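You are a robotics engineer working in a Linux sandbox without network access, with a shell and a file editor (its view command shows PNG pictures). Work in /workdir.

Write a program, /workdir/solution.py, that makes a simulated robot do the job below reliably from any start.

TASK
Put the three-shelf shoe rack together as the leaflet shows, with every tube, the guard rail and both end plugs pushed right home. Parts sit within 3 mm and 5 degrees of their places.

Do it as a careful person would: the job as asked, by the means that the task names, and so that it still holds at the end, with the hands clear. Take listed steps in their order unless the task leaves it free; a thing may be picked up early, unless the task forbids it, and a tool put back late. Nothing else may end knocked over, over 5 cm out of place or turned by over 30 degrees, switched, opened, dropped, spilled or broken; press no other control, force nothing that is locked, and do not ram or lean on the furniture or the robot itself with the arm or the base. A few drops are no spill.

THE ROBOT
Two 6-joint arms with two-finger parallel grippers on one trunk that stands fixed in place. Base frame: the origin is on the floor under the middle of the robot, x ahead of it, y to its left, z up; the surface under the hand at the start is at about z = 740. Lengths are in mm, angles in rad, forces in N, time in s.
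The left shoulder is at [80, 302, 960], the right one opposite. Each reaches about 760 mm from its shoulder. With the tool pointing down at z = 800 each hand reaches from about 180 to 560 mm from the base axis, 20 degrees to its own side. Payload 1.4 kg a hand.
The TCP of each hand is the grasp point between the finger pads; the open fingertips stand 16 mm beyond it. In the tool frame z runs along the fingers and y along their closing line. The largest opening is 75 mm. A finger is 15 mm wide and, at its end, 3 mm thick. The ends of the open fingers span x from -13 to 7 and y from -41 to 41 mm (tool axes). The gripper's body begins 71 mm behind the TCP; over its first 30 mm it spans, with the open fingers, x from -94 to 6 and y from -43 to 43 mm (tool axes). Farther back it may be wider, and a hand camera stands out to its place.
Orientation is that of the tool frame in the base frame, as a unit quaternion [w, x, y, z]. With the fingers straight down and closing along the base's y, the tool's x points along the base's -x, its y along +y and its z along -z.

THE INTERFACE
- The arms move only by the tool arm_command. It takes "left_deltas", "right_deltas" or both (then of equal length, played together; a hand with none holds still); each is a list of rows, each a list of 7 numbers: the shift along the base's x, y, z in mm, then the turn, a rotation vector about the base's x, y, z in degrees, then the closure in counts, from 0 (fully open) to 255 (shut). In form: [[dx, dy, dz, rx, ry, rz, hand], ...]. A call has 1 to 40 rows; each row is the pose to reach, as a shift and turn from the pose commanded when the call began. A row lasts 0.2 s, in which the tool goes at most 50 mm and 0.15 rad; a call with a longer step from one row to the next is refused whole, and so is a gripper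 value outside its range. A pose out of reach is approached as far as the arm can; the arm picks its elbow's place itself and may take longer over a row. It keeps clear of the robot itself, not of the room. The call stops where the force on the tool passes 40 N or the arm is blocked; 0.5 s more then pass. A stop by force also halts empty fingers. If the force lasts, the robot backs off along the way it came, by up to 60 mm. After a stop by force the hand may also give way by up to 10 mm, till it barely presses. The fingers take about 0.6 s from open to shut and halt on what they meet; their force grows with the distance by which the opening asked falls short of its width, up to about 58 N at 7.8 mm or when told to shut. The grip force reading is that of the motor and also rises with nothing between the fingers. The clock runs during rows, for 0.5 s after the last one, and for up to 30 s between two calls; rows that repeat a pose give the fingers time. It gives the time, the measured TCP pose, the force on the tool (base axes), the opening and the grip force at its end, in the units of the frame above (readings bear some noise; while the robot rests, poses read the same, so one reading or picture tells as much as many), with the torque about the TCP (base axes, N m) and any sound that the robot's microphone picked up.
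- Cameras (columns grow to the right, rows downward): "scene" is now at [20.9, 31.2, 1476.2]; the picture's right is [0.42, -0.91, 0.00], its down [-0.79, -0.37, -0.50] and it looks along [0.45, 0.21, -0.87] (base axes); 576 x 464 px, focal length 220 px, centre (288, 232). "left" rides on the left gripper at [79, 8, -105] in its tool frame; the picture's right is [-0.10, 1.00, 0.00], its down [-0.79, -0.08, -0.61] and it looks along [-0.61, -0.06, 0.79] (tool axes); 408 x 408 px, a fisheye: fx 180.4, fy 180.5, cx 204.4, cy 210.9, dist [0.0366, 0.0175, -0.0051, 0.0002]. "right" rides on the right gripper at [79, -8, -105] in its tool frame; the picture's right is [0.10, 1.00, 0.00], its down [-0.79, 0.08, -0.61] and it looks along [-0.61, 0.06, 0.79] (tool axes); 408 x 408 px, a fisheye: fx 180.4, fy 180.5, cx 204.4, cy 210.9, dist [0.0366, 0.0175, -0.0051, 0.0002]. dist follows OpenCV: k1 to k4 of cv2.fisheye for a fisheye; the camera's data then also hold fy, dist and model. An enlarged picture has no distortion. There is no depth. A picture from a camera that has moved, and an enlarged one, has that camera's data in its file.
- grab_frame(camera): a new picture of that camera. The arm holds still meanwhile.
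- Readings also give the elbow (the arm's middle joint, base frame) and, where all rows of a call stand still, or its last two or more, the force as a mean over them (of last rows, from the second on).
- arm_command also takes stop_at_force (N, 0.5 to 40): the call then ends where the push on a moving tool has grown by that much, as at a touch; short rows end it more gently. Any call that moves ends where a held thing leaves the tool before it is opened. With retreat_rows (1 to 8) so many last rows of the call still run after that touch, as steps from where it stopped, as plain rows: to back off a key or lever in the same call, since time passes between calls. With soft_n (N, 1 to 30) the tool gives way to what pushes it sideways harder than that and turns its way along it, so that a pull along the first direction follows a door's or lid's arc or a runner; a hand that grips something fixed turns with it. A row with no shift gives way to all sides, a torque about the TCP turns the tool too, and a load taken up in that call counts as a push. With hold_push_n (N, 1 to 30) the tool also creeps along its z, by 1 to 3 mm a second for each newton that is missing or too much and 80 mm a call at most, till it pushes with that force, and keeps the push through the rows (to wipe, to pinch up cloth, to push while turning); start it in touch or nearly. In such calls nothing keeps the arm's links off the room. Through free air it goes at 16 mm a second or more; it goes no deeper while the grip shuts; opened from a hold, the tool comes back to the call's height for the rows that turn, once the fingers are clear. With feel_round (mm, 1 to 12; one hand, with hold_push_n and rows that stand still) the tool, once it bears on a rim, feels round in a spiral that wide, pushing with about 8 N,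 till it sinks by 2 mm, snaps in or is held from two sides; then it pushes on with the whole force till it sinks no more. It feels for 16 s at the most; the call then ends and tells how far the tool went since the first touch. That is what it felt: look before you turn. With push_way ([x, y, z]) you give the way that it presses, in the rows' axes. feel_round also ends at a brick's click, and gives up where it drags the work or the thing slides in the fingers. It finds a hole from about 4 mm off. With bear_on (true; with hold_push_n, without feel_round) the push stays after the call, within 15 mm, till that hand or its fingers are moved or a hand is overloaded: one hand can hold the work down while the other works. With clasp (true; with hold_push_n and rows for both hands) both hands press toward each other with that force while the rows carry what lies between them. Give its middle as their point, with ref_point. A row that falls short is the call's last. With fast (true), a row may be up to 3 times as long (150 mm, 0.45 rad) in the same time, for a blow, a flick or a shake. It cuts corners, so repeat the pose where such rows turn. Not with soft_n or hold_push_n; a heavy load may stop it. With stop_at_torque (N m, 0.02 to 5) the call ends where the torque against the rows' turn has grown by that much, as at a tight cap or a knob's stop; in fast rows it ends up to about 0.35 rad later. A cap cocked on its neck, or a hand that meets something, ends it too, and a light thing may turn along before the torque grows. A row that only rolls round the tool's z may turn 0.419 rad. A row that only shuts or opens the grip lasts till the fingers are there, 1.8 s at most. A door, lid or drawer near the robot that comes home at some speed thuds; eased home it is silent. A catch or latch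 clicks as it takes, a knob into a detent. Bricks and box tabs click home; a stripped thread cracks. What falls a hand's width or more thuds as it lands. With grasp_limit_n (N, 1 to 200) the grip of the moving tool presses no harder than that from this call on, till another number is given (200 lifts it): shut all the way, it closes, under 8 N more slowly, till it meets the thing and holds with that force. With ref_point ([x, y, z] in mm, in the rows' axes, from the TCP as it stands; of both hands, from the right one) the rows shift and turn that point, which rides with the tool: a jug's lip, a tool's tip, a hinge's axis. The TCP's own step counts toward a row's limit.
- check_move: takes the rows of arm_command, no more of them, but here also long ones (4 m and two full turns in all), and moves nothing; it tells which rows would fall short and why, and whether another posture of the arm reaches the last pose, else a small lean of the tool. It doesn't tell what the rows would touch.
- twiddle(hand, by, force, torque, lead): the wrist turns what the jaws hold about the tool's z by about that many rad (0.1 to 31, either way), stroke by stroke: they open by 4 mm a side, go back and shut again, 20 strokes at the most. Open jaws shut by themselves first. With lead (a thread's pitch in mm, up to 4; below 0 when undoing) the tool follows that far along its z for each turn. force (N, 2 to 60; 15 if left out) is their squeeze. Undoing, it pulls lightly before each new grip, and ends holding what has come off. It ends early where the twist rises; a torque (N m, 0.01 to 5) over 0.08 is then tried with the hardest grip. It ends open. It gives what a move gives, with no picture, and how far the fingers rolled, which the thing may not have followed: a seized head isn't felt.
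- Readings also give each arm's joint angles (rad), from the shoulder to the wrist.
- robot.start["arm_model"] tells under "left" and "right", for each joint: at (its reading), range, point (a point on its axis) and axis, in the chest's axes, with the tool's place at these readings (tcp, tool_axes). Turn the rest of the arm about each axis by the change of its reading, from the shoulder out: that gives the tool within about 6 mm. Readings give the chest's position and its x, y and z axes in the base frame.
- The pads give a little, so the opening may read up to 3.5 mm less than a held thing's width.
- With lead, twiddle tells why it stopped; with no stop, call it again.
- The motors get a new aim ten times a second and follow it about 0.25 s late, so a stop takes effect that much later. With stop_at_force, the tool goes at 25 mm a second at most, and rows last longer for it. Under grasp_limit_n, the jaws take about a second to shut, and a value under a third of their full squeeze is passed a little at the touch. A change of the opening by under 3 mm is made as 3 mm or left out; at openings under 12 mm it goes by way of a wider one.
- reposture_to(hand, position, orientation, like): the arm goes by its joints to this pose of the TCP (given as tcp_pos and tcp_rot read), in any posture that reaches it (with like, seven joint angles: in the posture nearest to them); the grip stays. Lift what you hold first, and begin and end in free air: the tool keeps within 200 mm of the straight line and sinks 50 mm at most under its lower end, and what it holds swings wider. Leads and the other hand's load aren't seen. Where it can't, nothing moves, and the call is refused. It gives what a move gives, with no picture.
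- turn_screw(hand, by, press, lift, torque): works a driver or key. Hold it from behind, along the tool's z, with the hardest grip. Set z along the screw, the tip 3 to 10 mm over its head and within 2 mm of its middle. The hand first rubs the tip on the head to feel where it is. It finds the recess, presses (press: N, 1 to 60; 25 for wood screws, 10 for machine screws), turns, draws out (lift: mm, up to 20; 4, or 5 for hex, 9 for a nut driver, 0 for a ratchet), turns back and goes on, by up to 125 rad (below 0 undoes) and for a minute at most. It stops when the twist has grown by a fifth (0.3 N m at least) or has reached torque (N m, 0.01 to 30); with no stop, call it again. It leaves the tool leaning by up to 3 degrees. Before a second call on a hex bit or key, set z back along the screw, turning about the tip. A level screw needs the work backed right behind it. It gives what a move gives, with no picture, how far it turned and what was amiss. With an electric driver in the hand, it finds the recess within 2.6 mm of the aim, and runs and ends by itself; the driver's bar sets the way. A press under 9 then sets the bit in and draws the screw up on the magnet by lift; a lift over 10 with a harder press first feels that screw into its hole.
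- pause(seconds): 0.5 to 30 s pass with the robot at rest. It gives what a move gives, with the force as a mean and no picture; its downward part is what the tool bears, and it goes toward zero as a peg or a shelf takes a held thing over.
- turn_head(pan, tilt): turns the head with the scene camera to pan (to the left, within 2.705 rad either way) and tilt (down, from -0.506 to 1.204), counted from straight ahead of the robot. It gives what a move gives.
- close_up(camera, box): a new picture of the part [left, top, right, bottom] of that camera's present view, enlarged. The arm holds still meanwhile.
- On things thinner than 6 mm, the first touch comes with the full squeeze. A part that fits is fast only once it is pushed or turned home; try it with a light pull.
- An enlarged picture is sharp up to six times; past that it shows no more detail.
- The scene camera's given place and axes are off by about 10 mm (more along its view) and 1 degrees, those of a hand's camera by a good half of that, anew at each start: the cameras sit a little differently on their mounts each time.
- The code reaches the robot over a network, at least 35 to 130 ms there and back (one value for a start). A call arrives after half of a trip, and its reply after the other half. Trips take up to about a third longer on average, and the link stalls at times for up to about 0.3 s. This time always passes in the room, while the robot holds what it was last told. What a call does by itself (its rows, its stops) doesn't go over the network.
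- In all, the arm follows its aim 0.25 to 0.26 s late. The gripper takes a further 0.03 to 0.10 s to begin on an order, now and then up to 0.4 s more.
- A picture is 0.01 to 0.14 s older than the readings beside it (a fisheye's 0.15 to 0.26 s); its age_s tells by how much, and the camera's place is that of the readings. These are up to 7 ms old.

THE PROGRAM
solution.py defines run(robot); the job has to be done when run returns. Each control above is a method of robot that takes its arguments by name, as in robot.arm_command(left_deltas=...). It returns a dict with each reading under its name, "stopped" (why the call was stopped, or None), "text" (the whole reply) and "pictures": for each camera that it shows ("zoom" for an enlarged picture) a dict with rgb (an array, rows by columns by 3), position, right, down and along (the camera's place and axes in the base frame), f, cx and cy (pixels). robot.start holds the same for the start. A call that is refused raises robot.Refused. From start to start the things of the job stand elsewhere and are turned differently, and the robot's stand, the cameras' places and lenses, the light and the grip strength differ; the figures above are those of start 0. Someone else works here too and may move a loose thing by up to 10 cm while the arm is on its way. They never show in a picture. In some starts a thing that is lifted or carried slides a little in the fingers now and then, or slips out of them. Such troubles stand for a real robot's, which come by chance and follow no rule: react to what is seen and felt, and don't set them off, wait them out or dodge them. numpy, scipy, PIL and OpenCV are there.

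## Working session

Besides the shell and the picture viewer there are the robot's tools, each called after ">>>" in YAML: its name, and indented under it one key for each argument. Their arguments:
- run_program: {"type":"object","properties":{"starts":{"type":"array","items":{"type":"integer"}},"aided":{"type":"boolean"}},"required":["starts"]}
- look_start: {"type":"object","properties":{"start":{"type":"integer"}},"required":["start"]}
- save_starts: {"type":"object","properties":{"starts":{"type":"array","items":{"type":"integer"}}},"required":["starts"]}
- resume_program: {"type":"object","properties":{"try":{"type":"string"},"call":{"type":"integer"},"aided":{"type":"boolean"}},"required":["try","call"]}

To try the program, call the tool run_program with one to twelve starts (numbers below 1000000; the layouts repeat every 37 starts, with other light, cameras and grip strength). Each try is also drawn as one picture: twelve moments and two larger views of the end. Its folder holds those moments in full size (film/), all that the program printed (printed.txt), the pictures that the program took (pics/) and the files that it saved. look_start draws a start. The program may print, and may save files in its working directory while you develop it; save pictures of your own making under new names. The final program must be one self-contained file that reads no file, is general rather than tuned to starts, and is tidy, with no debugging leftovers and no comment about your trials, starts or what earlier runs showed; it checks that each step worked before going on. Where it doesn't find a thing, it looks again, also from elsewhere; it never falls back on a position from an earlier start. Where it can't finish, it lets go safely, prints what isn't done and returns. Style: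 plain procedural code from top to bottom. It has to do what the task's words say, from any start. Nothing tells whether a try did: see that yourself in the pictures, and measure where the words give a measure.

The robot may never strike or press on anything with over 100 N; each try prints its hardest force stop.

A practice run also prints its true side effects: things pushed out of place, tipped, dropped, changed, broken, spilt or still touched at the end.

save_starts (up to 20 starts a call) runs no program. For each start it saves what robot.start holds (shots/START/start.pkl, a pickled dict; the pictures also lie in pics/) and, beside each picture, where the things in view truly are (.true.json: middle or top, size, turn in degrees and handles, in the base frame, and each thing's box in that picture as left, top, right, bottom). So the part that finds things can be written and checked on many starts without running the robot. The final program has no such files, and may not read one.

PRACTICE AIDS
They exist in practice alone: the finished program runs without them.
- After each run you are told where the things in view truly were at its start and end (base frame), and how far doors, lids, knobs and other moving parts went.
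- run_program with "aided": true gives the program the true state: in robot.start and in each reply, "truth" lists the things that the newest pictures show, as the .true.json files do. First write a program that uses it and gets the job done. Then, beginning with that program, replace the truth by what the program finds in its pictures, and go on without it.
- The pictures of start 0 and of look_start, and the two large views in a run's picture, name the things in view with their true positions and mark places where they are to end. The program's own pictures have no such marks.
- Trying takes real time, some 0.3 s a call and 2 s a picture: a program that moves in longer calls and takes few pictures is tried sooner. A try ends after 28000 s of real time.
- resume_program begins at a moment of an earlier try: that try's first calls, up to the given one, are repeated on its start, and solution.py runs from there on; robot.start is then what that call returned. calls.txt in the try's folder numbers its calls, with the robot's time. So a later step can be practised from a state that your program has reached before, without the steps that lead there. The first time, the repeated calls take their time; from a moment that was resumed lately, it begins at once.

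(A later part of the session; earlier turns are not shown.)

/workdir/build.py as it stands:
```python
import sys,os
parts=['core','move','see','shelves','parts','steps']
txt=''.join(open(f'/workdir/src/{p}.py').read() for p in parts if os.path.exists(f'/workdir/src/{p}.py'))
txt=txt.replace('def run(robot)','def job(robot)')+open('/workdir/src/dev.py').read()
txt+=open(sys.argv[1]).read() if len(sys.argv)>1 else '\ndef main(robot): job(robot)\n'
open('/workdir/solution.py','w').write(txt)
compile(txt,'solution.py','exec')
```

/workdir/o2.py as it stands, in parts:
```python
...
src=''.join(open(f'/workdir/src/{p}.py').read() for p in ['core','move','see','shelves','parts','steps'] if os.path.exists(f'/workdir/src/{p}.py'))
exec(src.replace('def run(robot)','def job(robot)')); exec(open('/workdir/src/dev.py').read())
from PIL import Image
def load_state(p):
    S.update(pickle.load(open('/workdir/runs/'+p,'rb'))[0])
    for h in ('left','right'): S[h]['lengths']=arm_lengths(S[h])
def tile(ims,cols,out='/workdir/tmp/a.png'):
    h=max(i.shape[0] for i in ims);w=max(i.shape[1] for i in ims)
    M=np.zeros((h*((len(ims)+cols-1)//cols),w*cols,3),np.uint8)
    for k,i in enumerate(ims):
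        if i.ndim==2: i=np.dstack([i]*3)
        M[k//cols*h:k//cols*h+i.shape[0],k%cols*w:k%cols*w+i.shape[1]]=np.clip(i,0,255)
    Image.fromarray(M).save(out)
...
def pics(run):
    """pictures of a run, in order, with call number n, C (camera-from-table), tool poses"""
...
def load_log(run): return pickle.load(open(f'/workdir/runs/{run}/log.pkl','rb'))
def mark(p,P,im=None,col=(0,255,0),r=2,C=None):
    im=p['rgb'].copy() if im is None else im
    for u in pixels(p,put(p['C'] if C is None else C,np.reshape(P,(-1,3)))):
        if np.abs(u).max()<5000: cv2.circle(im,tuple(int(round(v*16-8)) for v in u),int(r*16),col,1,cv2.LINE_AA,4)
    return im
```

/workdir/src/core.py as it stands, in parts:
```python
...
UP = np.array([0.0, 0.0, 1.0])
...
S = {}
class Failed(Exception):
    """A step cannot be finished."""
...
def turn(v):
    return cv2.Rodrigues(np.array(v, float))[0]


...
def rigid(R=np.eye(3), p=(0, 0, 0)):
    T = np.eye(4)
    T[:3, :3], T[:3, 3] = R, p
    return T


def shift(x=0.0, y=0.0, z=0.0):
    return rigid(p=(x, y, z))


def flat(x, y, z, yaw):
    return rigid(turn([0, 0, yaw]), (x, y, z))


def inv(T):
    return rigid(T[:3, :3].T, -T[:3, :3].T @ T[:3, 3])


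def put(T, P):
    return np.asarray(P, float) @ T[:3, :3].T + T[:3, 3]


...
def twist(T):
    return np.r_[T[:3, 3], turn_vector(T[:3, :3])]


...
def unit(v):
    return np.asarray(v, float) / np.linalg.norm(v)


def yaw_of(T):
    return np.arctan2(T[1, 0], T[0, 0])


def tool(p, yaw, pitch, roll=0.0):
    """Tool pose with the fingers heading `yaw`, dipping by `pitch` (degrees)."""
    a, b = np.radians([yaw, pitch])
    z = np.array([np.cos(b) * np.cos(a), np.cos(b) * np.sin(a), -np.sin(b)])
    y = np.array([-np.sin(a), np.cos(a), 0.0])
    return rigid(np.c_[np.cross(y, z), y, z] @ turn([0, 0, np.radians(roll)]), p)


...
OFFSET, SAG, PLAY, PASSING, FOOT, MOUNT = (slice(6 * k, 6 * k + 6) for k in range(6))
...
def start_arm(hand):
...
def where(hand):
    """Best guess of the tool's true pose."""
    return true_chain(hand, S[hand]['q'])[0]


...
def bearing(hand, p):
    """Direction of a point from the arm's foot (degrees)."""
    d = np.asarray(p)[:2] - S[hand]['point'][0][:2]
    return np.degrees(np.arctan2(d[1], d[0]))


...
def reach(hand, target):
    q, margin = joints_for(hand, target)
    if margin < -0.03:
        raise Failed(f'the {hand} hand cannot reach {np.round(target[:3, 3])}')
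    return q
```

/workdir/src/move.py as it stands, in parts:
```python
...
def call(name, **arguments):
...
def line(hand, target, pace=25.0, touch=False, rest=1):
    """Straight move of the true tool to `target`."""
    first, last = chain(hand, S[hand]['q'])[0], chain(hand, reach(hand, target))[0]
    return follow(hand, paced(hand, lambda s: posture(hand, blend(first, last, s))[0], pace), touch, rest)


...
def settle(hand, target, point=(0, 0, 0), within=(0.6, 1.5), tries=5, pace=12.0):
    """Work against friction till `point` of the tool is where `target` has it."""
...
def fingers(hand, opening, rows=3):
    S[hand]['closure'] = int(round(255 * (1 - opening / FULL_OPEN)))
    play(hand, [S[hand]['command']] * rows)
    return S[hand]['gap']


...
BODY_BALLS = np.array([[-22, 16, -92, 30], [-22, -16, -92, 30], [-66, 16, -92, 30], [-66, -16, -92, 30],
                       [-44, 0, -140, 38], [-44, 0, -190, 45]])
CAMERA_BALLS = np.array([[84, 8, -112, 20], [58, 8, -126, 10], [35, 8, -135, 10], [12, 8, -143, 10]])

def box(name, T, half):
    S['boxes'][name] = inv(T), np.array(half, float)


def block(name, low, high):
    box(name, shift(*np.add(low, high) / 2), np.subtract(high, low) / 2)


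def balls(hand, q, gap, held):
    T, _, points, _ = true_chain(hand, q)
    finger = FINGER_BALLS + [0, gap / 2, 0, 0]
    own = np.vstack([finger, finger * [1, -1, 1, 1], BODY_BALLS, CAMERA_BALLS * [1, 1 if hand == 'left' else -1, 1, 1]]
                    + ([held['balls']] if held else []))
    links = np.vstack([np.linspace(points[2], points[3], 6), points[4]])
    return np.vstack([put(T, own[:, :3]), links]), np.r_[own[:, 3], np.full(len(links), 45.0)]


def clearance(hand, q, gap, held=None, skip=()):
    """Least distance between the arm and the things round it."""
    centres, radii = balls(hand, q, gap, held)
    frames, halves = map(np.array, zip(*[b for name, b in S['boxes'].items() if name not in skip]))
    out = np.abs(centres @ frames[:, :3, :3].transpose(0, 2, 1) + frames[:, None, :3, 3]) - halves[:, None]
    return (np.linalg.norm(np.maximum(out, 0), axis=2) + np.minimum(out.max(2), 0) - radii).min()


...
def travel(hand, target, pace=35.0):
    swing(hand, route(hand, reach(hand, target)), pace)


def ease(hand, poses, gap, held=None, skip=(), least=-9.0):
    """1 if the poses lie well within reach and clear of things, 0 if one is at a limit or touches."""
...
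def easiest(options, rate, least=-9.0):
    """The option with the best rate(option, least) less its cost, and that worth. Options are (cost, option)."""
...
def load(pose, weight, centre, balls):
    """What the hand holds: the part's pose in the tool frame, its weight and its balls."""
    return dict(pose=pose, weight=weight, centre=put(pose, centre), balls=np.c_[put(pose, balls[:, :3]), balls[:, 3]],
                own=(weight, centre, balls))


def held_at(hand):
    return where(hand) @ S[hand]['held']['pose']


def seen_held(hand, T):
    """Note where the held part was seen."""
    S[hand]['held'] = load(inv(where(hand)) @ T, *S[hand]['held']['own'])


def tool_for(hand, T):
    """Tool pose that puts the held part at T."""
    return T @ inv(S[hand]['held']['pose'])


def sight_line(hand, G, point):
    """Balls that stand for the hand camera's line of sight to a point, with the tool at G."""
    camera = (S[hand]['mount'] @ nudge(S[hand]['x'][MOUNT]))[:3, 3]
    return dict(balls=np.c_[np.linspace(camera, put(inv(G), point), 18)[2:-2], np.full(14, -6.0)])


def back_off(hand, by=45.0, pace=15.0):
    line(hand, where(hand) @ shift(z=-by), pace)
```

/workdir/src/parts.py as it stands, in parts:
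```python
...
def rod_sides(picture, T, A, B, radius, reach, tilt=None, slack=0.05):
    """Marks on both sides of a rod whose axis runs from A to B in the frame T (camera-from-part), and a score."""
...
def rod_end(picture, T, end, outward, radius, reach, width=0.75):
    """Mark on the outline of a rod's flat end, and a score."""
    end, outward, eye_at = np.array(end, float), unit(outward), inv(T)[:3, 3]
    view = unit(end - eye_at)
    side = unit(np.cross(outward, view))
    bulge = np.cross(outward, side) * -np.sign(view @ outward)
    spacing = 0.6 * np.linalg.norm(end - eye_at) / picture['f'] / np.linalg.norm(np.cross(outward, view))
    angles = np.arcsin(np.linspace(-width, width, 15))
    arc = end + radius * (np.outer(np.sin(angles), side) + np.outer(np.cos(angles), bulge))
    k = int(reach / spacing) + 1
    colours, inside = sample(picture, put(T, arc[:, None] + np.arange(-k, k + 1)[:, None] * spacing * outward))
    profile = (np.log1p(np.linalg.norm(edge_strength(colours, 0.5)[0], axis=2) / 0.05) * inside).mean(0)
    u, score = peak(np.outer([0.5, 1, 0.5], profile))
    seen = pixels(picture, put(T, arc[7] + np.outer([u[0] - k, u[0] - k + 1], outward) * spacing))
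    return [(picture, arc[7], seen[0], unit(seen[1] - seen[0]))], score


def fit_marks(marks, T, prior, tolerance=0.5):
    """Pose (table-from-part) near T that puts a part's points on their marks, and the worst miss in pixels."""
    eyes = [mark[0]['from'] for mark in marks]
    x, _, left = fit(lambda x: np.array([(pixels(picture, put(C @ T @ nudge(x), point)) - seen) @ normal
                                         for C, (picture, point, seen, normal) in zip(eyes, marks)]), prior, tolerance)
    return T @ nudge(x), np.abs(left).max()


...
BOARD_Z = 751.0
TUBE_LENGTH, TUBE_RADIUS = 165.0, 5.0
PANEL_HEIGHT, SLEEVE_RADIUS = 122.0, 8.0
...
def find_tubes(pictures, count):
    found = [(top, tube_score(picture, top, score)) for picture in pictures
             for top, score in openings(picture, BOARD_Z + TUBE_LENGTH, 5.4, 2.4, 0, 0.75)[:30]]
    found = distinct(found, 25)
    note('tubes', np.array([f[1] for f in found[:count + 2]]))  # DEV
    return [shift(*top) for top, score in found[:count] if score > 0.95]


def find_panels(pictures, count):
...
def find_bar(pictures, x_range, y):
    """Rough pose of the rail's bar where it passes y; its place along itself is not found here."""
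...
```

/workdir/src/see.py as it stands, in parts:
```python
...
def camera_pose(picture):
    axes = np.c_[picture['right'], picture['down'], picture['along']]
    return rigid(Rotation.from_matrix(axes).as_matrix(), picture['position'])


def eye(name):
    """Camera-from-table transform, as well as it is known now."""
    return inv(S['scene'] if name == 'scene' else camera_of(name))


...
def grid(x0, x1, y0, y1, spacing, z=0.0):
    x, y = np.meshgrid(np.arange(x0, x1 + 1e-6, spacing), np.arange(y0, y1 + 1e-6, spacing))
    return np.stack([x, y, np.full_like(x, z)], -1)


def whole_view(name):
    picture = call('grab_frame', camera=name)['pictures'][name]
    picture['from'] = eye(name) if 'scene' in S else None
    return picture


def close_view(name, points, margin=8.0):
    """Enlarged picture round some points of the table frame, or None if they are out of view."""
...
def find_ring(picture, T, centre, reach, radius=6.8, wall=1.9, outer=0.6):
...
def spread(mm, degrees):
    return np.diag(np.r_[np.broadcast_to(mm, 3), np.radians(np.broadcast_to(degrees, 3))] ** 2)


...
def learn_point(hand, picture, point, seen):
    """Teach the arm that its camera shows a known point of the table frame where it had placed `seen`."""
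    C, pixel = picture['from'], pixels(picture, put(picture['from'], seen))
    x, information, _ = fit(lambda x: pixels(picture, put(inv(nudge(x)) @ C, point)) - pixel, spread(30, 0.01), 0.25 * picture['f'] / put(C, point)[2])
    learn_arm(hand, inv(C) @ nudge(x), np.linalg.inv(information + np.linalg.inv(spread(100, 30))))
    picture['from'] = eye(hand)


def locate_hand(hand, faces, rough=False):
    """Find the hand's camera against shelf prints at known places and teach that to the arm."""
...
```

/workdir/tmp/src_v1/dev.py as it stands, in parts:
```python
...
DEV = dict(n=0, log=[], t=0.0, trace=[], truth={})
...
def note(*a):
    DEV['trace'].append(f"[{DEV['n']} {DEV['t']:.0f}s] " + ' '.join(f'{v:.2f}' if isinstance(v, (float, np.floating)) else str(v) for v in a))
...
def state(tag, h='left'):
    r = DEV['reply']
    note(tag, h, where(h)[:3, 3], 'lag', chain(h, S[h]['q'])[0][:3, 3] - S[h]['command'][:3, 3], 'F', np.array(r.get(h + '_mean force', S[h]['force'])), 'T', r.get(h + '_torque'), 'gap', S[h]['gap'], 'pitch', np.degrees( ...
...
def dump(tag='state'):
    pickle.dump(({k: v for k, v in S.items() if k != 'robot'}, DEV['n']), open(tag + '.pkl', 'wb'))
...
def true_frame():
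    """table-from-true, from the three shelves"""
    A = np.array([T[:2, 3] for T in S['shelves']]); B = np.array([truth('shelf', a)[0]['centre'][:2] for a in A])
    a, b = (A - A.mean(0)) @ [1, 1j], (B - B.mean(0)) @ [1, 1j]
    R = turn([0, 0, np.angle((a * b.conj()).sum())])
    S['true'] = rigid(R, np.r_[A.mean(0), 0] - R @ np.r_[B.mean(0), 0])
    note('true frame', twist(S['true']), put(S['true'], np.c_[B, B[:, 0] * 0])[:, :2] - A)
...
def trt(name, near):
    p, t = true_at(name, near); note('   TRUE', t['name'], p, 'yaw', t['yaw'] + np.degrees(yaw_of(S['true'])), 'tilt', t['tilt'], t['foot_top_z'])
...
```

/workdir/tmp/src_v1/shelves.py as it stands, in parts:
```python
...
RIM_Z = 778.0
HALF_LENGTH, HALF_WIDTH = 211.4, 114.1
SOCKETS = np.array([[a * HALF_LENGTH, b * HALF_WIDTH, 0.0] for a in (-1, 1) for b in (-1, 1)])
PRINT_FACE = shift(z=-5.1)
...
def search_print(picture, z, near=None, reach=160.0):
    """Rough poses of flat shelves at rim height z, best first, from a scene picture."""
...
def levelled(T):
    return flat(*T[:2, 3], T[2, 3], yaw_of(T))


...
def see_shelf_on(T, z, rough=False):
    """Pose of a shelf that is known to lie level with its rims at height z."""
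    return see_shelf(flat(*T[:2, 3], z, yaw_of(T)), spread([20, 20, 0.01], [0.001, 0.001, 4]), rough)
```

```bash
cd /workdir; python3 - <<'E'
s=open('src/parts.py').read()
s=s.replace("bulge = np.cross(outward, side) * -np.sign(view @ outward)","bulge = np.cross(outward, side) * np.copysign(1, view @ outward)").replace("if score > 0.95]","if score > 1.03]")
open('src/parts.py','w').write(s)
s=open('src/move.py').read()
s=s.replace('''    own = np.vstack([finger, finger * [1, -1, 1, 1], BODY_BALLS, CAMERA_BALLS * [1, 1 if hand == 'left' else -1, 1, 1]]
                    + ([held['balls']] if held else []))
    links = np.vstack([np.linspace(points[2], points[3], 6), points[4]])
    return np.vstack([put(T, own[:, :3]), links]), np.r_[own[:, 3], np.full(len(links), 45.0)]
''','''    own = np.vstack([BODY_BALLS, CAMERA_BALLS * [1, 1 if hand == 'left' else -1, 1, 1], finger, finger * [1, -1, 1, 1]]
                    + ([held['balls']] if held else []))
    links = np.vstack([np.linspace(points[2], points[3], 6), points[4]])
    return np.vstack([links, put(T, own[:, :3])]), np.r_[np.full(len(links), 45.0), own[:, 3]]
''')
s=s.replace('''    """Least distance between the arm and the things round it."""
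    centres, radii = balls(hand, q, gap, held)
    frames, halves = map(np.array, zip(*[b for name, b in S['boxes'].items() if name not in skip]))
    out = np.abs(centres @ frames[:, :3, :3].transpose(0, 2, 1) + frames[:, None, :3, 3]) - halves[:, None]
    return (np.linalg.norm(np.maximum(out, 0), axis=2) + np.minimum(out.max(2), 0) - radii).min()
''','''    """Least distance between the arm and the things round it. Fingers and load may touch those in `skip`."""
    centres, radii = balls(hand, q, gap, held)
    frames, halves = map(np.array, zip(*S['boxes'].values()))
    out = np.abs(centres @ frames[:, :3, :3].transpose(0, 2, 1) + frames[:, None, :3, 3]) - halves[:, None]
    apart = np.linalg.norm(np.maximum(out, 0), axis=2) + np.minimum(out.max(2), 0) - radii
    apart[[name in skip for name in S['boxes']], 7 + len(BODY_BALLS) + len(CAMERA_BALLS):] = np.inf
    S['nearest'] = list(S['boxes'])[apart.min(1).argmin()], apart.min(0).argmin()  # DEV
    return apart.min()
''')
s=s.replace("CAMERA_BALLS = np.array([[84, 8, -112, 20]","CAMERA_BALLS = np.array([[84, 8, -112, 18]")
open('src/move.py','w').write(s)
open('src/steps.py','w').write('''

# ---------------------------------------------------------------- what stands where

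PITCH, SOCKET_DEPTH = 167.0, 18.0
TABLE_Z = 740.0


def map_things():
    """Rebuild the boxes that the arms keep clear of."""
    S['boxes'] = {}
    block('table', (100, -900, 600), (1400, 1400, TABLE_Z))
    block('pole', (-60, -45, 0), (30, 45, 1600))
    x0, x1, y0, y1 = S['work']
    block('beyond', (x1, -900, 0), (1400, 1400, 1500))
    block('right of the work', (x0, -900, 0), (1400, y0, 900))
    x0, x1, y0, y1 = S['board']
    block('board', (x0, y0, 0), (x1, y1, BOARD_Z + 27))
    for kind in ('loose', 'rack'):
        for k, T in enumerate(S[kind]):
            box((kind, k), T @ shift(z=-19), (HALF_LENGTH + 8, HALF_WIDTH + 8, 19))
    for k, T in enumerate(S['tubes']):
        box(('tube', k), T @ shift(z=-TUBE_LENGTH / 2), (5, 5, TUBE_LENGTH / 2))
    for k, T in enumerate(S['panels']):
        box(('panel', k), T @ shift(z=-PANEL_HEIGHT / 2), (HALF_WIDTH + 8, 8, PANEL_HEIGHT / 2))
    if S['rail'] is not None:
        box('rail', S['rail'] @ shift(z=-35), (HALF_LENGTH + 15, 5, 40))
    for level, k in S['posts']:
        box(('post', level, k), post_top(level, k) @ shift(z=-TUBE_LENGTH / 2), (5, 5, TUBE_LENGTH / 2))
    for level, end in S['walls']:
        box(('wall', level, end), S['rack'][level] @ shift(end * HALF_LENGTH, 0, PANEL_HEIGHT / 2), (8, HALF_WIDTH + 8, PANEL_HEIGHT / 2))


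def socket(level, k):
    return put(S['rack'][level], SOCKETS[k])


def post_top(level, k):
    return shift(*socket(level, k) + (TUBE_LENGTH - SOCKET_DEPTH) * UP)


def radial(hand, heading, radius, z, pitch, yaw=0.0, roll=0.0):
    """Tool pose given round the arm's foot."""
    a = np.radians(heading)
    p = np.r_[S[hand]['point'][0][:2] + radius * np.array([np.cos(a), np.sin(a)]), z]
    return tool(p, heading + yaw, pitch, roll)


def park(hand):
    target = radial(hand, 80 if hand == 'left' else -25, 270, 1060, 55)
    if np.abs(reach(hand, target) - S[hand]['q']).max() > 0.05:
        travel(hand, target)


def look_at_board():
    """Find the tubes, the panels and the rail's bar that are still to be used."""
    park('left')
    x0, x1, y0, y1 = S['board']
    pictures = [close_view('scene', [[x, y + dy, z] for x in (x0, x1) for dy in (-75, 75) for z in (760, 916)], 0)
                for y in np.linspace(y0 + 60, y1 - 60, 4)]
    S['tubes'] = find_tubes(pictures, 8 - len(S['posts']))
    S['panels'] = find_panels(pictures, 4 - len(S['walls']))
    return pictures


def survey_table():
    right, middle, left = survey_shelves()
    S.update(rack=[middle], loose=[left, right], posts=[], walls=[], rail=None)
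    corners = [put(T, SOCKETS) for T in (right, middle, left)]
    S['work'] = corners[0][:, 0].min() - 60, np.vstack(corners)[:, 0].max() + 90, corners[0][:, 1].min() - 45, corners[2][:, 1].max()
    S['board'] = corners[1][:, 0].min() - 250, corners[1][:, 0].min() - 25, corners[0][:, 1].max() + 80, corners[2][:, 1].min() - 20
    pictures = look_at_board()
    points = np.vstack([T[:3, 3] for T in S['tubes']] + [put(T, [side * HALF_WIDTH, 0, 0]) for T in S['panels'] for side in (-1, 1)])
    low, high = points.min(0), points.max(0)
    S['rail'] = find_bar(pictures, (low[0] - 110, low[0]), (low[1] + high[1]) / 2 - 18)
    S['board'] = S['rail'][0, 3] - 15, high[0] + 10, low[1] - 25, high[1] + 15
    map_things()


def learn_arms():
    """Show each hand's camera the shelves from several postures."""
    middle, left, right = [T @ PRINT_FACE for T in S['rack'] + S['loose']]
    ahead = 0.4 * (middle[0, 3] - 595)
    views = dict(
        left=[(50, 380, 1030, 70, 0, 0, [left, middle]), (35, 520, 1020, 45, 25, -25, [left, middle]),
              (20, 400, 1050, 70, -40, 25, [middle, left]), (0, 520, 1010, 35, 0, 0, [middle, left]),
              (-10, 330, 1030, 60, 35, 30, [middle, left]), (-25, 520, 1000, 50, -30, -30, [right, middle]),
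              (-45, 380, 1020, 72, 25, 0, [right, middle]), (-10, 400, 1060, 45, 0, -45, [middle, right])],
        right=[(25, 380, 1030, 70, 0, 0, [right, middle]), (35, 520, 1030, 45, 25, -25, [middle, right]),
               (45, 400, 1040, 70, -40, 25, [right, middle]), (15, 450, 1010, 45, 40, 30, [right, middle]),
               (30, 300, 1000, 50, 0, -35, [right, middle])])
    for hand in ('right', 'left'):
        for k, (heading, radius, z, pitch, yaw, roll, faces) in enumerate(views[hand]):
            travel(hand, radial(hand, heading, radius + ahead, z, pitch, yaw, roll))
            locate_hand(hand, faces, rough=k < 4)
        park(hand)
    for hand in ('left', 'right'):  # DEV
        x, sd = S[hand]['x'], np.sqrt(np.diag(S[hand]['cov']))  # DEV
        note(hand, 'off', np.degrees(x[OFFSET]), 'mount', x[MOUNT][:3], np.degrees(x[MOUNT][3:]), 'foot', x[FOOT][:3], np.degrees(x[FOOT][3:]))  # DEV


def get_ready(robot):
    S.update(robot=robot, lenses=robot.start['pictures'], boxes={})
    block('not yet seen', (120, -900, 0), (1400, 1400, 920))
    for hand in ('left', 'right'):
        start_arm(hand)
    for hand in ('right', 'left'):
        park(hand)
    call('turn_head', pan=0.42, tilt=0.9)
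    S['scene'] = camera_pose(whole_view('scene'))
    survey_table()
    learn_arms()


# ---------------------------------------------------------------- gripping

def grip(hand, G, opening, rise, width, check=None):
    """Come down on the grip pose G from `rise` above it and shut the fingers. Says whether they hold that width."""
    fingers(hand, opening, 2)
    travel(hand, shift(z=rise) @ G)
    if check is not None and not check():
        return False
    settle(hand, shift(z=rise) @ G, within=(1.2, 3))
    line(hand, G, 10, touch=True)
    if np.linalg.norm(where(hand)[:3, 3] - G[:3, 3]) < 6:
        settle(hand, G, within=(1.0, 1.2), tries=2)
        if width[0] < fingers(hand, 0) < width[1]:
            return True
    note('grip failed', S[hand]['gap'], where(hand)[:3, 3] - G[:3, 3])  # DEV
    fingers(hand, opening)
    line(hand, shift(z=rise) @ G, 15)
    return False


def let_go(hand, opening):
    S[hand]['held'] = None
    fingers(hand, opening)


# ---------------------------------------------------------------- the base shelf

SHELF_LOAD = 2.0, np.array([0, 0, -15.0]), np.insert(grid(-201, 201, -103, 103, 33.5, -19).reshape(-1, 3), 3, 19, axis=1)
BAR_WIDTH = (10.0, 16.0)


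def bar_grip(end, side, along, pitch):
    """Tool pose on an end bar, in the shelf's frame."""
    return tool([end * HALF_LENGTH, side * along, -7], 90 * side, pitch)


def see_rack():
    """Bring the rack's pose up to date from its uppermost shelf. Says how far it has moved."""
    old = S['rack'][-1]
    new = see_shelf_on(old, old[2, 3])
    if new is None:
        park('left')
        for guess in search_print(whole_view('scene'), old[2, 3], old)[:1]:
            new = see_shelf_on(guess, old[2, 3], rough=True)
    if new is None:
        raise Failed('the rack is not to be seen')
    S['rack'] = [levelled(new) @ inv(old) @ T for T in S['rack']]
    map_things()
    return np.linalg.norm(put(new, SOCKETS) - put(old, SOCKETS), axis=1).max()


def base_place():
    """Where the base shelf has to lie for the left hand to reach its far sockets, or None if it does."""
    T, foot = S['rack'][0], S['left']['point'][0] + S['left']['x'][FOOT][:3]
    far = np.linalg.norm((put(T, SOCKETS) - foot)[:, :2], axis=1).max()
    beside = max([put(L, SOCKETS)[:, 1].max() for L in S['loose'] if L[1, 3] < T[1, 3]], default=-1e3)
    y = max(foot[1], beside + HALF_LENGTH + 30)
    x = max(S['board'][1] + HALF_WIDTH + 28, min(T[0, 3], foot[0] + 500))
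    place = flat(x, y, RIM_Z, np.copysign(np.pi / 2, yaw_of(T)))
    return place if far > max(655, np.linalg.norm((put(place, SOCKETS) - foot)[:, :2], axis=1).max() + 6) else None


def bring_base_near():
    for _ in range(3):
        see_rack()
        T, place = S['rack'][0], base_place()
        if place is None:
            return
        aside = shift(y=place[1, 3] - T[1, 3]) @ flat(*T[:3, 3], yaw_of(place))
        grips = [(abs(along) / 500, bar_grip(end, side, along, pitch)) for end in (-1, 1) for side in (-1, 1)
                 for along in range(-60, 40, 12) for pitch in range(35, 66, 5) if side * T[0, 1] > 0]
        G, worth = easiest(grips, lambda G, least: ease('left', [T @ G, aside @ G, place @ G, shift(z=40) @ T @ G], 28,
                                                        skip=[('rack', 0), 'table'], least=least))
        note('base', twist(T), twist(place), 'grip', twist(G), worth)  # DEV
        if worth < 0:
            raise Failed('no grip on the base shelf is within reach')
        if grip('left', T @ G, 28, 40, BAR_WIDTH, lambda: see_rack() < 3):
            S['left']['held'] = load(inv(where('left')) @ T, *SHELF_LOAD)
            for pose in (T, aside, place):
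                line('left', tool_for('left', shift(z=6) @ pose), 12)
                state('carry')  # DEV
            S['left']['held']['weight'] = 0
            line('left', tool_for('left', place), 6, touch=True)
            let_go('left', 28)
            S['rack'] = [place]
            map_things()
            line('left', shift(z=45) @ where('left'), 15)


# ---------------------------------------------------------------- the tubes

TUBE_LOAD = 0.2, np.array([0, 0, -80.0]), np.insert(np.linspace([0, 0, -5], [0, 0, -160], 12), 3, 6, axis=1)
TUBE_TIP = np.array([0, 0, -TUBE_LENGTH])
TUBE_WIDTH = (7.0, 10.5)


def hover_height(G, point):
    """How far over a socket a tip has to stay for the hand's camera to see the whole rim."""
    down = unit(point - put(G @ S['left']['mount'], [0, 0, 0]))
    return 11 + 13 * abs(down[2]) / np.linalg.norm(down[:2])


def plan_tube(level, k):
    """Which tube to take and how, and the tool pose that seats it in socket k."""
    mouth, top = socket(level, k), post_top(level, k)[:3, 3]
    out, view = bearing('left', mouth), np.degrees(np.arctan2(*(mouth - S['scene'][:3, 3])[1::-1]))
    front = min(T[0, 3] for T in S['tubes'])
    plans = {}

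    def rate_place(G, least):
        hover = shift(z=SOCKET_DEPTH + hover_height(G, mouth)) @ G
        least = min(ease('left', [hover, G, G @ shift(z=-45)], 24, least=least), 1)
        return min(least, ease('left', [hover], 10, sight_line('left', hover, mouth), [('rack', level), 'board']))

    def rate_pick(option, least):
        n, G, depth = option
        return ease('left', [G, shift(z=depth + 24) @ G, shift(z=TUBE_LENGTH + 20) @ G], 24, skip=[('tube', n)], least=least)

    def rate(option, least):
        depth, pitch = option
        places = [(abs(yaw) / 300 + max(0, 30 - abs(out + yaw - view)) / 60, tool(top - depth * UP, out + yaw, pitch))
                  for yaw in (0, -12, 12, -24, 24, -40, 40, 55)]
        place, placing = easiest(places, rate_place, least)
        if place is None:
            return -9
        picks = [(abs(yaw) / 400 + (T[0, 3] - front) / 150, (n, tool(T[:3, 3] - depth * UP, bearing('left', T[:3, 3]) + yaw, pitch), depth))
                 for n, T in enumerate(S['tubes']) for yaw in (0, -15, 15, -30, 30, -45, 45, -60, 60)]
        pick, picking = easiest(picks, rate_pick, least)
        plans[option] = pick, place
        return min(placing, picking) if pick else -9

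    best, worth = easiest([(abs(pitch - 50) / 300 + (depth - 32) / 300, (depth, pitch)) for depth in (32, 50, 70)
                           for pitch in range(5, 70, 5)], rate, -0.3)
    note('plan tube', level, k, best, worth)  # DEV
    if best is None:
        raise Failed('no tube can be brought to a socket')
    return (*plans[best][0], plans[best][1])


def tube_is_there(T):
    """Check a standing tube with the hand's camera, and let the arm learn from it."""
    picture = close_view('left', put(T, [[0, 0, 12], [0, 0, -70]]), 16)
    if picture is None:
        return False
    sides, score = rod_sides(picture, picture['from'] @ T, [0, 0, -6], [0, 0, -65], TUBE_RADIUS, 7, 2)
    if score < 0.6:
        return False
    seen = fit_marks(sides, T, spread([5, 5, 0.01], 2))[0]
    note('tube there', score, seen[:3, 3] - T[:3, 3])  # DEV
    return np.linalg.norm(seen[:3, 3] - T[:3, 3]) < 7


def see_tube_over(level, k):
    """Measure the held tube against a socket, with the hand's camera and the scene camera."""
    T, mouth = held_at('left'), socket(level, k)
    near = close_view('left', [mouth - 6 * UP, put(T, [0, 0, -110])], 18)
    far = close_view('scene', [mouth, put(T, [0, 0, -60])], 18)
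    ring, score = find_ring(near, near['from'], mouth, 7)
    note('ring', score, ring - mouth)  # DEV
    if score > 0.6:
        learn_point('left', near, mouth, ring)
    T = held_at('left')
    prior, marks = spread([2.5, 2.5, 4], [2, 2, 0.01]), []
    for picture, upto in ((near, -112), (far, -65)):
        sides, score = rod_sides(picture, picture['from'] @ T, [0, 0, -155], [0, 0, upto], TUBE_RADIUS, 9, 3)
        note('  sides', score)  # DEV
        marks += sides * int(score > 0.6)
    seen, miss = fit_marks(marks, T, prior, 1.0)
    for picture in (near, far):
        end, score = rod_end(picture, picture['from'] @ seen, TUBE_TIP, -UP, TUBE_RADIUS, 7)
        note('  end', score)  # DEV
        marks += end * int(score > 0.6)
    seen, miss = fit_marks(marks, T, prior, 1.0)
    note('  tube', twist(inv(T) @ seen) * [1, 1, 1, 57.3, 57.3, 57.3], 'tip', put(seen, TUBE_TIP) - put(T, TUBE_TIP), miss)  # DEV
    DEV['log'][-1]['seen'] = seen, T, mouth  # DEV
    seen_held('left', seen)


def upright_at(T, point, own=(0, 0, 0)):
    """The pose T, stood upright by the least turn and moved so that its own point lies at `point`."""
    T = rigid(turn(np.cross(T[:3, 2], UP)) @ T[:3, :3])
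    return shift(*point - put(T, own)) @ T


def insert_tube(level, k, rise):
    """Lower the held tube into socket k. Says whether it stands on the socket's floor."""
    for offset in ((0, 0), (0, 0), (3.5, 0), (-3.5, 0), (0, 3.5), (0, -3.5)):
        if see_rack() > 8:
            return False
        see_tube_over(level, k)
        mouth, tip = socket(level, k) + [*offset, 0], put(S['left']['held']['pose'], TUBE_TIP)
        at_mouth = tool_for('left', upright_at(held_at('left'), mouth, TUBE_TIP))
        line('left', shift(z=6) @ at_mouth, 8)
        e = settle('left', shift(z=5) @ at_mouth, tip)
        line('left', shift(z=-14) @ at_mouth, 3.5, touch=True)
        depth = mouth[2] - put(where('left'), tip)[2]
        note('insert', e, put(where('left'), tip) - mouth)  # DEV
        if depth > 6:
            line('left', shift(z=-SOCKET_DEPTH - 10) @ at_mouth, 5, touch=True)
            depth = mouth[2] - put(where('left'), tip)[2]
            note('  deeper', put(where('left'), tip) - mouth)  # DEV
            if abs(depth - SOCKET_DEPTH) < 5:
                return True
        line('left', shift(z=rise) @ at_mouth, 8)
    return False


def place_tube(level, k):
    n, G, depth, place = plan_tube(level, k)
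    T = S['tubes'][n]
    if not grip('left', G, 24, depth + 24, TUBE_WIDTH, lambda: tube_is_there(T)):
        look_at_board()
        map_things()
        return False
    S['left']['held'] = load(inv(where('left')) @ T, *TUBE_LOAD)
    del S['tubes'][n]
    map_things()
    line('left', shift(z=35) @ where('left'), 12)
    line('left', shift(z=TUBE_LENGTH + 20) @ G, 30)
    rise = hover_height(place, socket(level, k))
    travel('left', shift(z=SOCKET_DEPTH + rise) @ place)
    if not insert_tube(level, k, rise):
        raise Failed('a tube does not go into its socket')
    line('left', shift(z=0.5) @ where('left'), 5, touch=True)
    let_go('left', 24)
    S['posts'].append((level, k))
    map_things()
    back_off('left')
    return True


def place_tubes(level):
    for k in np.argsort([-socket(level, k)[0] for k in range(4)]):
        for _ in range(3):
            if place_tube(level, k):
                break
''')
s=open('src/dev.py').read()
s=s.replace("A = np.array([T[:2, 3] for T in S['shelves']])","A = np.array([T[:2, 3] for T in S['rack'] + S['loose']])")
open('src/dev.py','w').write(s)
E
cat > tmp/t.py <<'E'
exec(open('/workdir/o2.py').read())
import time
for r in ('023_start0','023_start3','023_start7','023_start8','023_start16'):
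    load_state(r+'/ready.pkl'); P=pics(r); DEV['trace']=[]
    for h in ('left','right'): S[h]['held']=None
    survey_shelves=lambda:S['shelves']
    def look_at_board():
        S['tubes']=find_tubes(P[-4:],8);S['panels']=find_panels(P[-4:],4);return P[-4:]
    survey_table(); DEV['trace']=[]
    T,place=S['rack'][0],base_place()
    print(r,'board',np.array(S['board']),'base',T[:2,3],None if place is None else place[:2,3])
    if place is not None:
        aside = shift(y=place[1, 3] - T[1, 3]) @ flat(*T[:3, 3], yaw_of(place))
        grips = [(abs(along) / 500, (end,side,along,pitch)) for end in (-1, 1) for side in (-1, 1)
                 for along in range(-60, 40, 12) for pitch in range(35, 66, 5) if side * T[0, 1] > 0]
        def rate(o,least):
            G=bar_grip(*o);return ease('left', [T @ G, aside @ G, place @ G, shift(z=40) @ T @ G], 28,skip=[('rack', 0), 'table'], least=least)
        t0=time.time();print('  grip',easiest(grips,rate),time.time()-t0)
        S['rack']=[place];map_things()
    for level in (0,1):
        for k in np.argsort([-socket(level, k)[0] for k in range(4)]):
            t0=time.time()
            try: n,G,depth,pl=plan_tube(level,k)
            except Failed as e: print('  FAIL',level,k); n=0; G=pl=np.eye(4)
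            hd=lambda G:np.degrees(np.arctan2(G[1,2],G[0,2]))
            print('  ',DEV['trace'][-1][17:],'tube',S['tubes'][n][:2,3].round(),f'heading {hd(G):.0f} place {hd(pl):.0f}',socket(level,k)[:2].round(),f'{time.time()-t0:.1f}s')
            del S['tubes'][n];S['posts'].append((level,k));map_things()
        S['walls']+=[(level,-1),(level,1)];S['panels']=sorted(S['panels'],key=lambda T:T[0,3])[2:];S['rack'].append(shift(z=167)@S['rack'][-1]);S['loose']=S['loose'][1:];map_things()
E
python3 tmp/t.py
```

```text
023_start0 board [269.78 445.76 120.88 603.09] base [609.95 344.26] [587.86 312.2 ]
  grip ((1, 1, 0, 55), np.float64(0.9068053759209916)) 0.21353745460510254
   0 1 (32, 30) 0.88 tube [375. 303.] heading 0 place 7 [702. 524.] 0.2s
   0 3 (32, 30) 0.89 tube [375. 252.] heading -9 place -29 [702. 101.] 0.2s
   0 2 (32, 60) 0.83 tube [374. 199.] heading -18 place -66 [474. 101.] 0.3s
   0 0 (32, 45) 0.73 tube [374. 147.] heading -26 place 83 [474. 524.] 0.6s
   1 1 (32, 5) 0.59 tube [430. 146.] heading 22 place 7 [702. 524.] 1.0s
   1 3 (32, 15) 0.52 tube [431. 302.] heading -30 place -29 [702. 101.] 0.9s
   1 2 (32, 45) 0.96 tube [431. 250.] heading -8 place -26 [474. 101.] 0.1s
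   1 0 (32, 50) 0.96 tube [430. 199.] heading -0 place 16 [474. 524.] 0.0s
023_start3 board [270.29 445.13 113.14 594.78] base [620.27 351.06] [587.23 310.18]
  grip ((1, 1, 0, 60), 1.0) 0.07058572769165039
   0 1 (32, 35) 0.89 tube [374. 191.] heading -4 place 7 [701. 522.] 0.2s
   0 3 (32, 35) 0.91 tube [373. 139.] heading -27 place -29 [701.  99.] 0.1s
   0 2 (32, 65) 0.82 tube [374. 244.] heading 35 place -66 [473.  99.] 0.5s
   0 0 (32, 45) 0.73 tube [375. 295.] heading -1 place 83 [473. 522.] 0.6s
   1 1 (32, 15) 0.60 tube [429. 138.] heading 36 place 7 [701. 522.] 1.1s
   1 3 (32, 15) 0.55 tube [429. 191.] heading 44 place -29 [701.  99.] 1.0s
   1 2 (32, 45) 0.95 tube [430. 243.] heading 6 place -26 [473.  99.] 0.1s
   1 0 (32, 50) 0.96 tube [430. 295.] heading -1 place 16 [473. 522.] 0.0s
023_start7 board [309.47 484.39 102.54 583.81] base [648.58 329.38] [626.49 291.93]
  grip ((1, 1, 0, 55), np.float64(0.7691560246509673)) 0.2342228889465332
   0 1 (32, 25) 0.86 tube [415. 283.] heading -3 place 5 [741. 503.] 0.3s
   0 3 (32, 25) 0.88 tube [415. 232.] heading -11 place -30 [741.  81.] 0.3s
   0 0 (32, 45) 0.72 tube [415. 180.] heading -19 place 79 [512. 503.] 0.6s
   0 2 (32, 65) 0.95 tube [414. 128.] heading -26 place -26 [512.  81.] 0.2s
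   1 1 (32, 10) 0.50 tube [471. 128.] heading -23 place 17 [741. 503.] 0.8s
   1 3 (32, 5) 0.45 tube [470. 180.] heading 29 place -30 [741.  81.] 0.8s
   1 0 (32, 45) 0.94 tube [471. 283.] heading -2 place 12 [512. 503.] 0.0s
   1 2 (32, 45) 0.88 tube [471. 232.] heading 6 place -26 [512.  81.] 0.2s
023_start8 board [153.15 328.23 119.42 603.53] base [493.93 357.3 ] None
   0 3 (32, 50) 0.95 tube [257. 301.] heading -15 place -27 [616. 151.] 0.0s
   0 1 (32, 45) 0.92 tube [256. 250.] heading -14 place 15 [600. 573.] 0.1s
   0 2 (32, 65) 0.95 tube [255. 198.] heading -28 place -26 [388. 142.] 0.2s
   0 0 (32, 50) 0.82 tube [255. 146.] heading -38 place 95 [372. 564.] 0.2s
   1 3 (32, 30) 0.85 tube [313. 301.] heading -30 place -27 [616. 151.] 0.3s
   1 1 (32, 25) 0.84 tube [312. 249.] heading -41 place 15 [600. 573.] 0.3s
   1 2 (32, 50) 1.00 tube [311. 197.] heading -22 place -26 [388. 142.] 0.0s
   1 0 (32, 50) 0.94 tube [311. 144.] heading -32 place 28 [372. 564.] 0.0s
023_start16 board [200.65 378.2  103.72 586.18] base [547.  342.2] [547.   290.98]
  grip ((-1, 1, 0, 55), 1.0) 0.027843236923217773
   0 1 (32, 40) 0.93 tube [306. 285.] heading -3 place 7 [661. 502.] 0.1s
   0 3 (32, 40) 0.93 tube [306. 234.] heading -15 place -32 [661.  80.] 0.1s
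   0 2 (32, 65) 0.91 tube [306. 182.] heading -26 place -43 [433.  80.] 0.2s
   0 0 (32, 50) 0.82 tube [304. 129.] heading -35 place 83 [433. 502.] 0.2s
   1 1 (32, 20) 0.77 tube [362. 285.] heading -48 place 7 [661. 502.] 0.5s
   1 3 (32, 25) 0.82 tube [362. 233.] heading -43 place -20 [661.  80.] 0.3s
   1 2 (32, 50) 0.99 tube [361. 182.] heading -22 place -31 [433.  80.] 0.0s
   1 0 (32, 50) 0.96 tube [359. 129.] heading -30 place 16 [433. 502.] 0.0s
```

```bash
cd /workdir; cat > e13.py <<'E'
def check(tag, names=('tube',)):
    park('left'); whole_view('scene')
    if DEV['truth']:
        for T in S['rack']: trt('shelf', T[:3, 3] - 19 * UP)
        for level, k in S['posts']: note('post', level, k, socket(level, k)); trt('tube', socket(level, k) + 64 * UP)
    dump(tag); note('CHECK', tag, 'at call', DEV['n'])
def main(robot):
    get_ready(robot)
    whole_view('scene')
    if DEV['truth']: true_frame()
    dump('ready'); note('CHECK ready at call', DEV['n'])
    bring_base_near(); check('base')
    place_tubes(0); check('tubes0')
E
python3 build.py e13.py
```

```text
(no output)
```

>>> run_program:
  starts: [7]
  aided: true

```text
start 7: the program ran to its end; ended at 269 s after 174 calls; force stops 0; side effects: none; picture: runs/024_start7/film.png
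truly, at the start (base frame, mm): printed rack shelf middle [645.0, 340.0, 759.0], turned -90.0 degrees; printed rack shelf middle [550.0, 750.0, 759.0], turned 0.0 degrees; printed rack shelf middle [550.0, -70.0, 759.0], turned 0.0 degrees; upright rack tube middle [409.0, 294.0, 833.0], turned -90.0 degrees; upright rack tube middle [409.0, 243.0, 833.0], turned -90.0 degrees; upright rack tube middle [409.0, 191.0, 833.0], turned -90.0 degrees; upright rack tube middle [409.0, 138.0, 833.0], turned -90.0 degrees; upright rack tube middle [465.0, 294.0, 833.0], turned -90.0 degrees; upright rack tube middle [465.0, 242.0, 833.0], turned -90.0 degrees; upright rack tube middle [465.0, 191.0, 833.0], turned -90.0 degrees; upright rack tube middle [465.0, 138.0, 833.0], turned -90.0 degrees; stiff rack panel middle [359.0, 465.0, 812.0], turned -90.0 degrees; stiff rack panel middle [396.0, 465.0, 812.0], turned -90.0 degrees; stiff rack panel middle [433.0, 465.0, 812.0], turned -90.0 degrees; stiff rack panel middle [470.0, 465.0, 812.0], turned -90.0 degrees; rack end plug middle [359.0, 260.0, 766.0], turned -90.0 degrees
truly, at the end (base frame, mm): printed rack shelf middle [627.0, 303.0, 759.0], turned -90.0 degrees; printed rack shelf middle [550.0, 750.0, 759.0], turned 0.0 degrees; printed rack shelf middle [550.0, -70.0, 759.0], turned 0.0 degrees; upright rack tube middle [742.0, 93.0, 842.0], turned -117.0 degrees; upright rack tube middle [739.0, 515.0, 842.0], turned -75.0 degrees; upright rack tube middle [514.0, 91.0, 842.0], turned -97.0 degrees; upright rack tube middle [511.0, 514.0, 842.0], turned 15.0 degrees; upright rack tube middle [465.0, 294.0, 833.0], turned -90.0 degrees; upright rack tube middle [465.0, 242.0, 833.0], turned -90.0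 degrees; upright rack tube middle [465.0, 191.0, 833.0], turned -90.0 degrees; upright rack tube middle [465.0, 138.0, 833.0], turned -90.0 degrees; stiff rack panel middle [359.0, 465.0, 812.0], turned -90.0 degrees; stiff rack panel middle [396.0, 465.0, 812.0], turned -90.0 degrees; stiff rack panel middle [433.0, 465.0, 812.0], turned -90.0 degrees; stiff rack panel middle [470.0, 465.0, 812.0], turned -90.0 degrees; bent guard rail middle [321.0, 340.0, 792.0], turned -90.0 degrees
```

```bash
cd /workdir; for d in runs/024*; do echo == $d; grep -v "see_shelf\|search\|locate" $d/trace.txt | cut -c1-220; done
```

```text
== runs/024_start7
[10 9s] level [-0.1   0.01 -0.16 -0.05  0.35 -0.09  0.39 -0.05 -0.1  -0.16  0.01 -0.05]
[17 9s] tubes [1.31 1.3  1.3  1.3  1.3  1.29 1.29 1.25 1.   0.91]
[17 9s] panels [2.31 2.29 2.28 2.05 0.34 0.34]
[17 9s] bar 1.97 [324.63 330.12 828.    -0.     0.     1.57]
[44 60s]   missed by left [0.11 1.11 6.34] [-0.34 -0.3   0.07]
[47 65s]   missed by left [ 0.95  0.5  -5.74] [-0.22  0.22 -0.16]
[61 85s] left off [-0.03  0.96  0.58  3.17 -1.26 -0.84] mount [2.23 5.97 1.15] [0.21 0.17 0.14] foot [18.45 -7.67 -2.4 ] [-0.06 -1.24  0.14]
[61 85s] right off [-0.07  0.74  0.08  1.88 -0.49 -0.26] mount [ 2.89 -0.77 -1.2 ] [ 0.44 -0.12 -0.16] foot [  8.03 -12.37   1.16] [-0.25 -0.67 -0.13]
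[62 85s] true frame [ 2.54 -8.7   0.    0.    0.   -0.  ] [[-0.16 -0.14]
 [ 0.06 -0.02]
 [ 0.09  0.16]]
[62 85s] CHECK ready at call 62
[63 85s] base [648.74 329.45 778.    -0.     0.    -1.57] [627.13 292.33 778.     0.     0.    -1.57] grip [211.4    0.    -7.    -1.87   1.87   0.59] 0.78
[72 103s] carry left [650.43 119.84 779.4 ] lag [ -8.03  -3.55 -17.47] F [10.4 -4.1 -3.5] T [-0.3, 0.07, -0.06] gap 12.00 pitch 54.67
[73 105s] carry left [649.3   85.5  775.03] lag [-4.82 -4.53 -7.04] F [-6.1  3.8 -1. ] T [-0.32, -0.05, -0.08] gap 12.00 pitch 54.88
[74 106s] carry left [627.89  80.05 776.06] lag [ -7.02  -3.5  -15.28] F [ 2.2 -1.8 -1.8] T [-0.26, 0.01, -0.06] gap 12.00 pitch 55.09
[77 111s]   missed by left [-2.83  0.5  -4.95] [-0.08  0.78 -0.05]
[78 111s]   tight route 2.08 [np.float64(15.592907227283717), np.float64(139.44817017196547)]
[80 120s]    TRUE printed rack shelf [626.47 291.38 759.  ] yaw -90.18 tilt 0 [740.0, 778.0]
[80 120s] CHECK base at call 80
[80 120s] plan tube 0 3 (32, 25) 0.88
[82 126s]   missed by left [-2.56 -1.42  4.01] [-0.63 -0.32  0.32]
[83 126s] tube there 1.61 [-0.87  1.68 -0.  ]
[92 143s]   missed by left [ 0.85 -0.56  4.27] [-0.1  -0.69  0.08]
[95 143s] ring -1.00 [-7. -7.  0.]
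[95 143s]   sides 1.69
[95 143s]   sides 1.67
[95 143s]   end -1.00
[95 143s]   end 2.73
[95 143s]   tube [-2.42  0.45 -1.55 -0.06  1.78 -0.  ] tip [-6.59  3.68 -1.53] 6.12
[102 153s] insert [-0.32 -0.45 -0.84] [  1.43  -0.33 -14.2 ]
[103 155s]   deeper [  4.73  -1.15 -19.4 ]
[106 159s] plan tube 0 1 (32, 25) 0.86
[109 165s] tube there 1.74 [-3.6   2.52 -0.  ]
[117 178s] ring 0.85 [2.16 0.83 0.  ]
[117 178s]   sides 1.21
[117 178s]   sides 1.65
[117 178s]   end 2.88
[117 178s]   end 2.10
[117 178s]   tube [-0.46  0.18 -3.02  0.63  0.88 -0.  ] tip [-3.4   1.17 -2.97] 6.88
[118 180s]   missed by left [-0.81 -1.15 -4.44] [-0.12  1.    0.18]
[121 185s] insert [-0.29 -0.36 -1.31] [  1.87   3.67 -10.82]
[122 187s]   deeper [  4.41   2.53 -20.82]
[125 191s] plan tube 0 2 (32, 65) 0.93
[128 197s] tube there 1.54 [ 0.23  0.09 -0.  ]
[134 210s]   missed by left [-1.56 -0.97 -5.5 ] [-0.14  0.82 -0.29]
[137 210s] ring 0.61 [ 0.3  -0.38  0.  ]
[137 210s]   sides 1.94
[137 210s]   sides 2.09
[137 210s]   end 3.44
[137 210s]   end 2.65
[137 210s]   tube [-1.61 -0.29 -1.57  0.54  1.44 -0.  ] tip [-5.57  1.96 -1.43] 0.68
[138 213s]   missed by left [2.07 0.53 7.31] [-0.06 -1.16  0.01]
[143 219s] insert [-0.15 -0.08 -1.1 ] [  0.27  -0.03 -13.32]
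[144 221s]   deeper [  0.58  -0.44 -20.36]
[147 226s] plan tube 0 0 (32, 50) 0.81
[150 230s] tube there 1.70 [-1.4  2.2  0. ]
[161 247s] ring 0.75 [ 0.02 -0.26  0.  ]
[161 247s]   sides 1.69
[161 247s]   sides 1.44
[161 247s]   end 3.36
[161 247s]   end 2.16
[161 247s]   tube [-0.62  0.31  0.74  0.28  2.11 -0.  ] tip [ 0.6  -6.76  0.82] 4.19
[168 258s] insert [ 0.17 -0.98 -1.31] [ -1.47  -0.94 -14.13]
[169 260s]   deeper [  0.28   1.68 -17.53]
[174 269s]    TRUE printed rack shelf [630.47 292.36 759.  ] yaw -90.18 tilt 0 [740.0, 778.0]
[174 269s] post 0 3 [745.31  81.82 778.  ]
[174 269s]    TRUE upright rack tube [744.82  82.01 842.  ] yaw -117.18 tilt 0 [760.0, 925.0]
[174 269s] post 0 1 [743.16 504.62 778.  ]
[174 269s]    TRUE upright rack tube [743.13 504.02 842.  ] yaw -75.18 tilt 0 [760.0, 925.0]
[174 269s] post 0 2 [517.12  80.66 778.  ]
[174 269s]    TRUE upright rack tube [516.82  80.71 842.  ] yaw -97.18 tilt 0 [760.0, 925.0]
[174 269s] post 0 0 [514.96 503.46 778.  ]
[174 269s]    TRUE upright rack tube [515.13 503.72 842.  ] yaw 14.82 tilt 0 [760.0, 925.0]
[174 269s] CHECK tubes0 at call 174
```

```bash
cd /workdir; cat >> o2.py <<'E'
def outline(p,T,z0,z1,r,im,col=(0,255,0),C=None):
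    C=p['C'] if C is None else C
    X=C@T;e=inv(X)[:3,3];side=unit(np.cross([0,0,1],e))
    for s in (-1,1): mark(p,put(T,np.linspace([0,0,z0],[0,0,z1],14)+s*r*side),im,col,0.5,C)
    a=np.linspace(0,6.28,16)
    for z in (z0,z1): mark(p,put(T,np.c_[r*np.cos(a),r*np.sin(a),a*0+z]),im,col,0.5,C)
    return im
E
cat > tmp/t.py <<'E'
exec(open('/workdir/o2.py').read())
r='024_start7'; P={p['n']:p for p in pics(r)}; ims=[]
for e in load_log(r):
    if 'seen' in e:
        seen,T,mouth=e['seen']
        for n in (e['n']-1,e['n']):
            p=P[n];im=outline(p,seen,-165,-100,5,p['rgb'].copy()); outline(p,shift(*mouth),0,0,6.8,im,(255,0,0))
            ims.append(im[:,84:492] if im.shape[1]>500 else im)
tile(ims[::2]+ims[1::2],4)
E
python3 tmp/t.py
```

```text
(no output)
```

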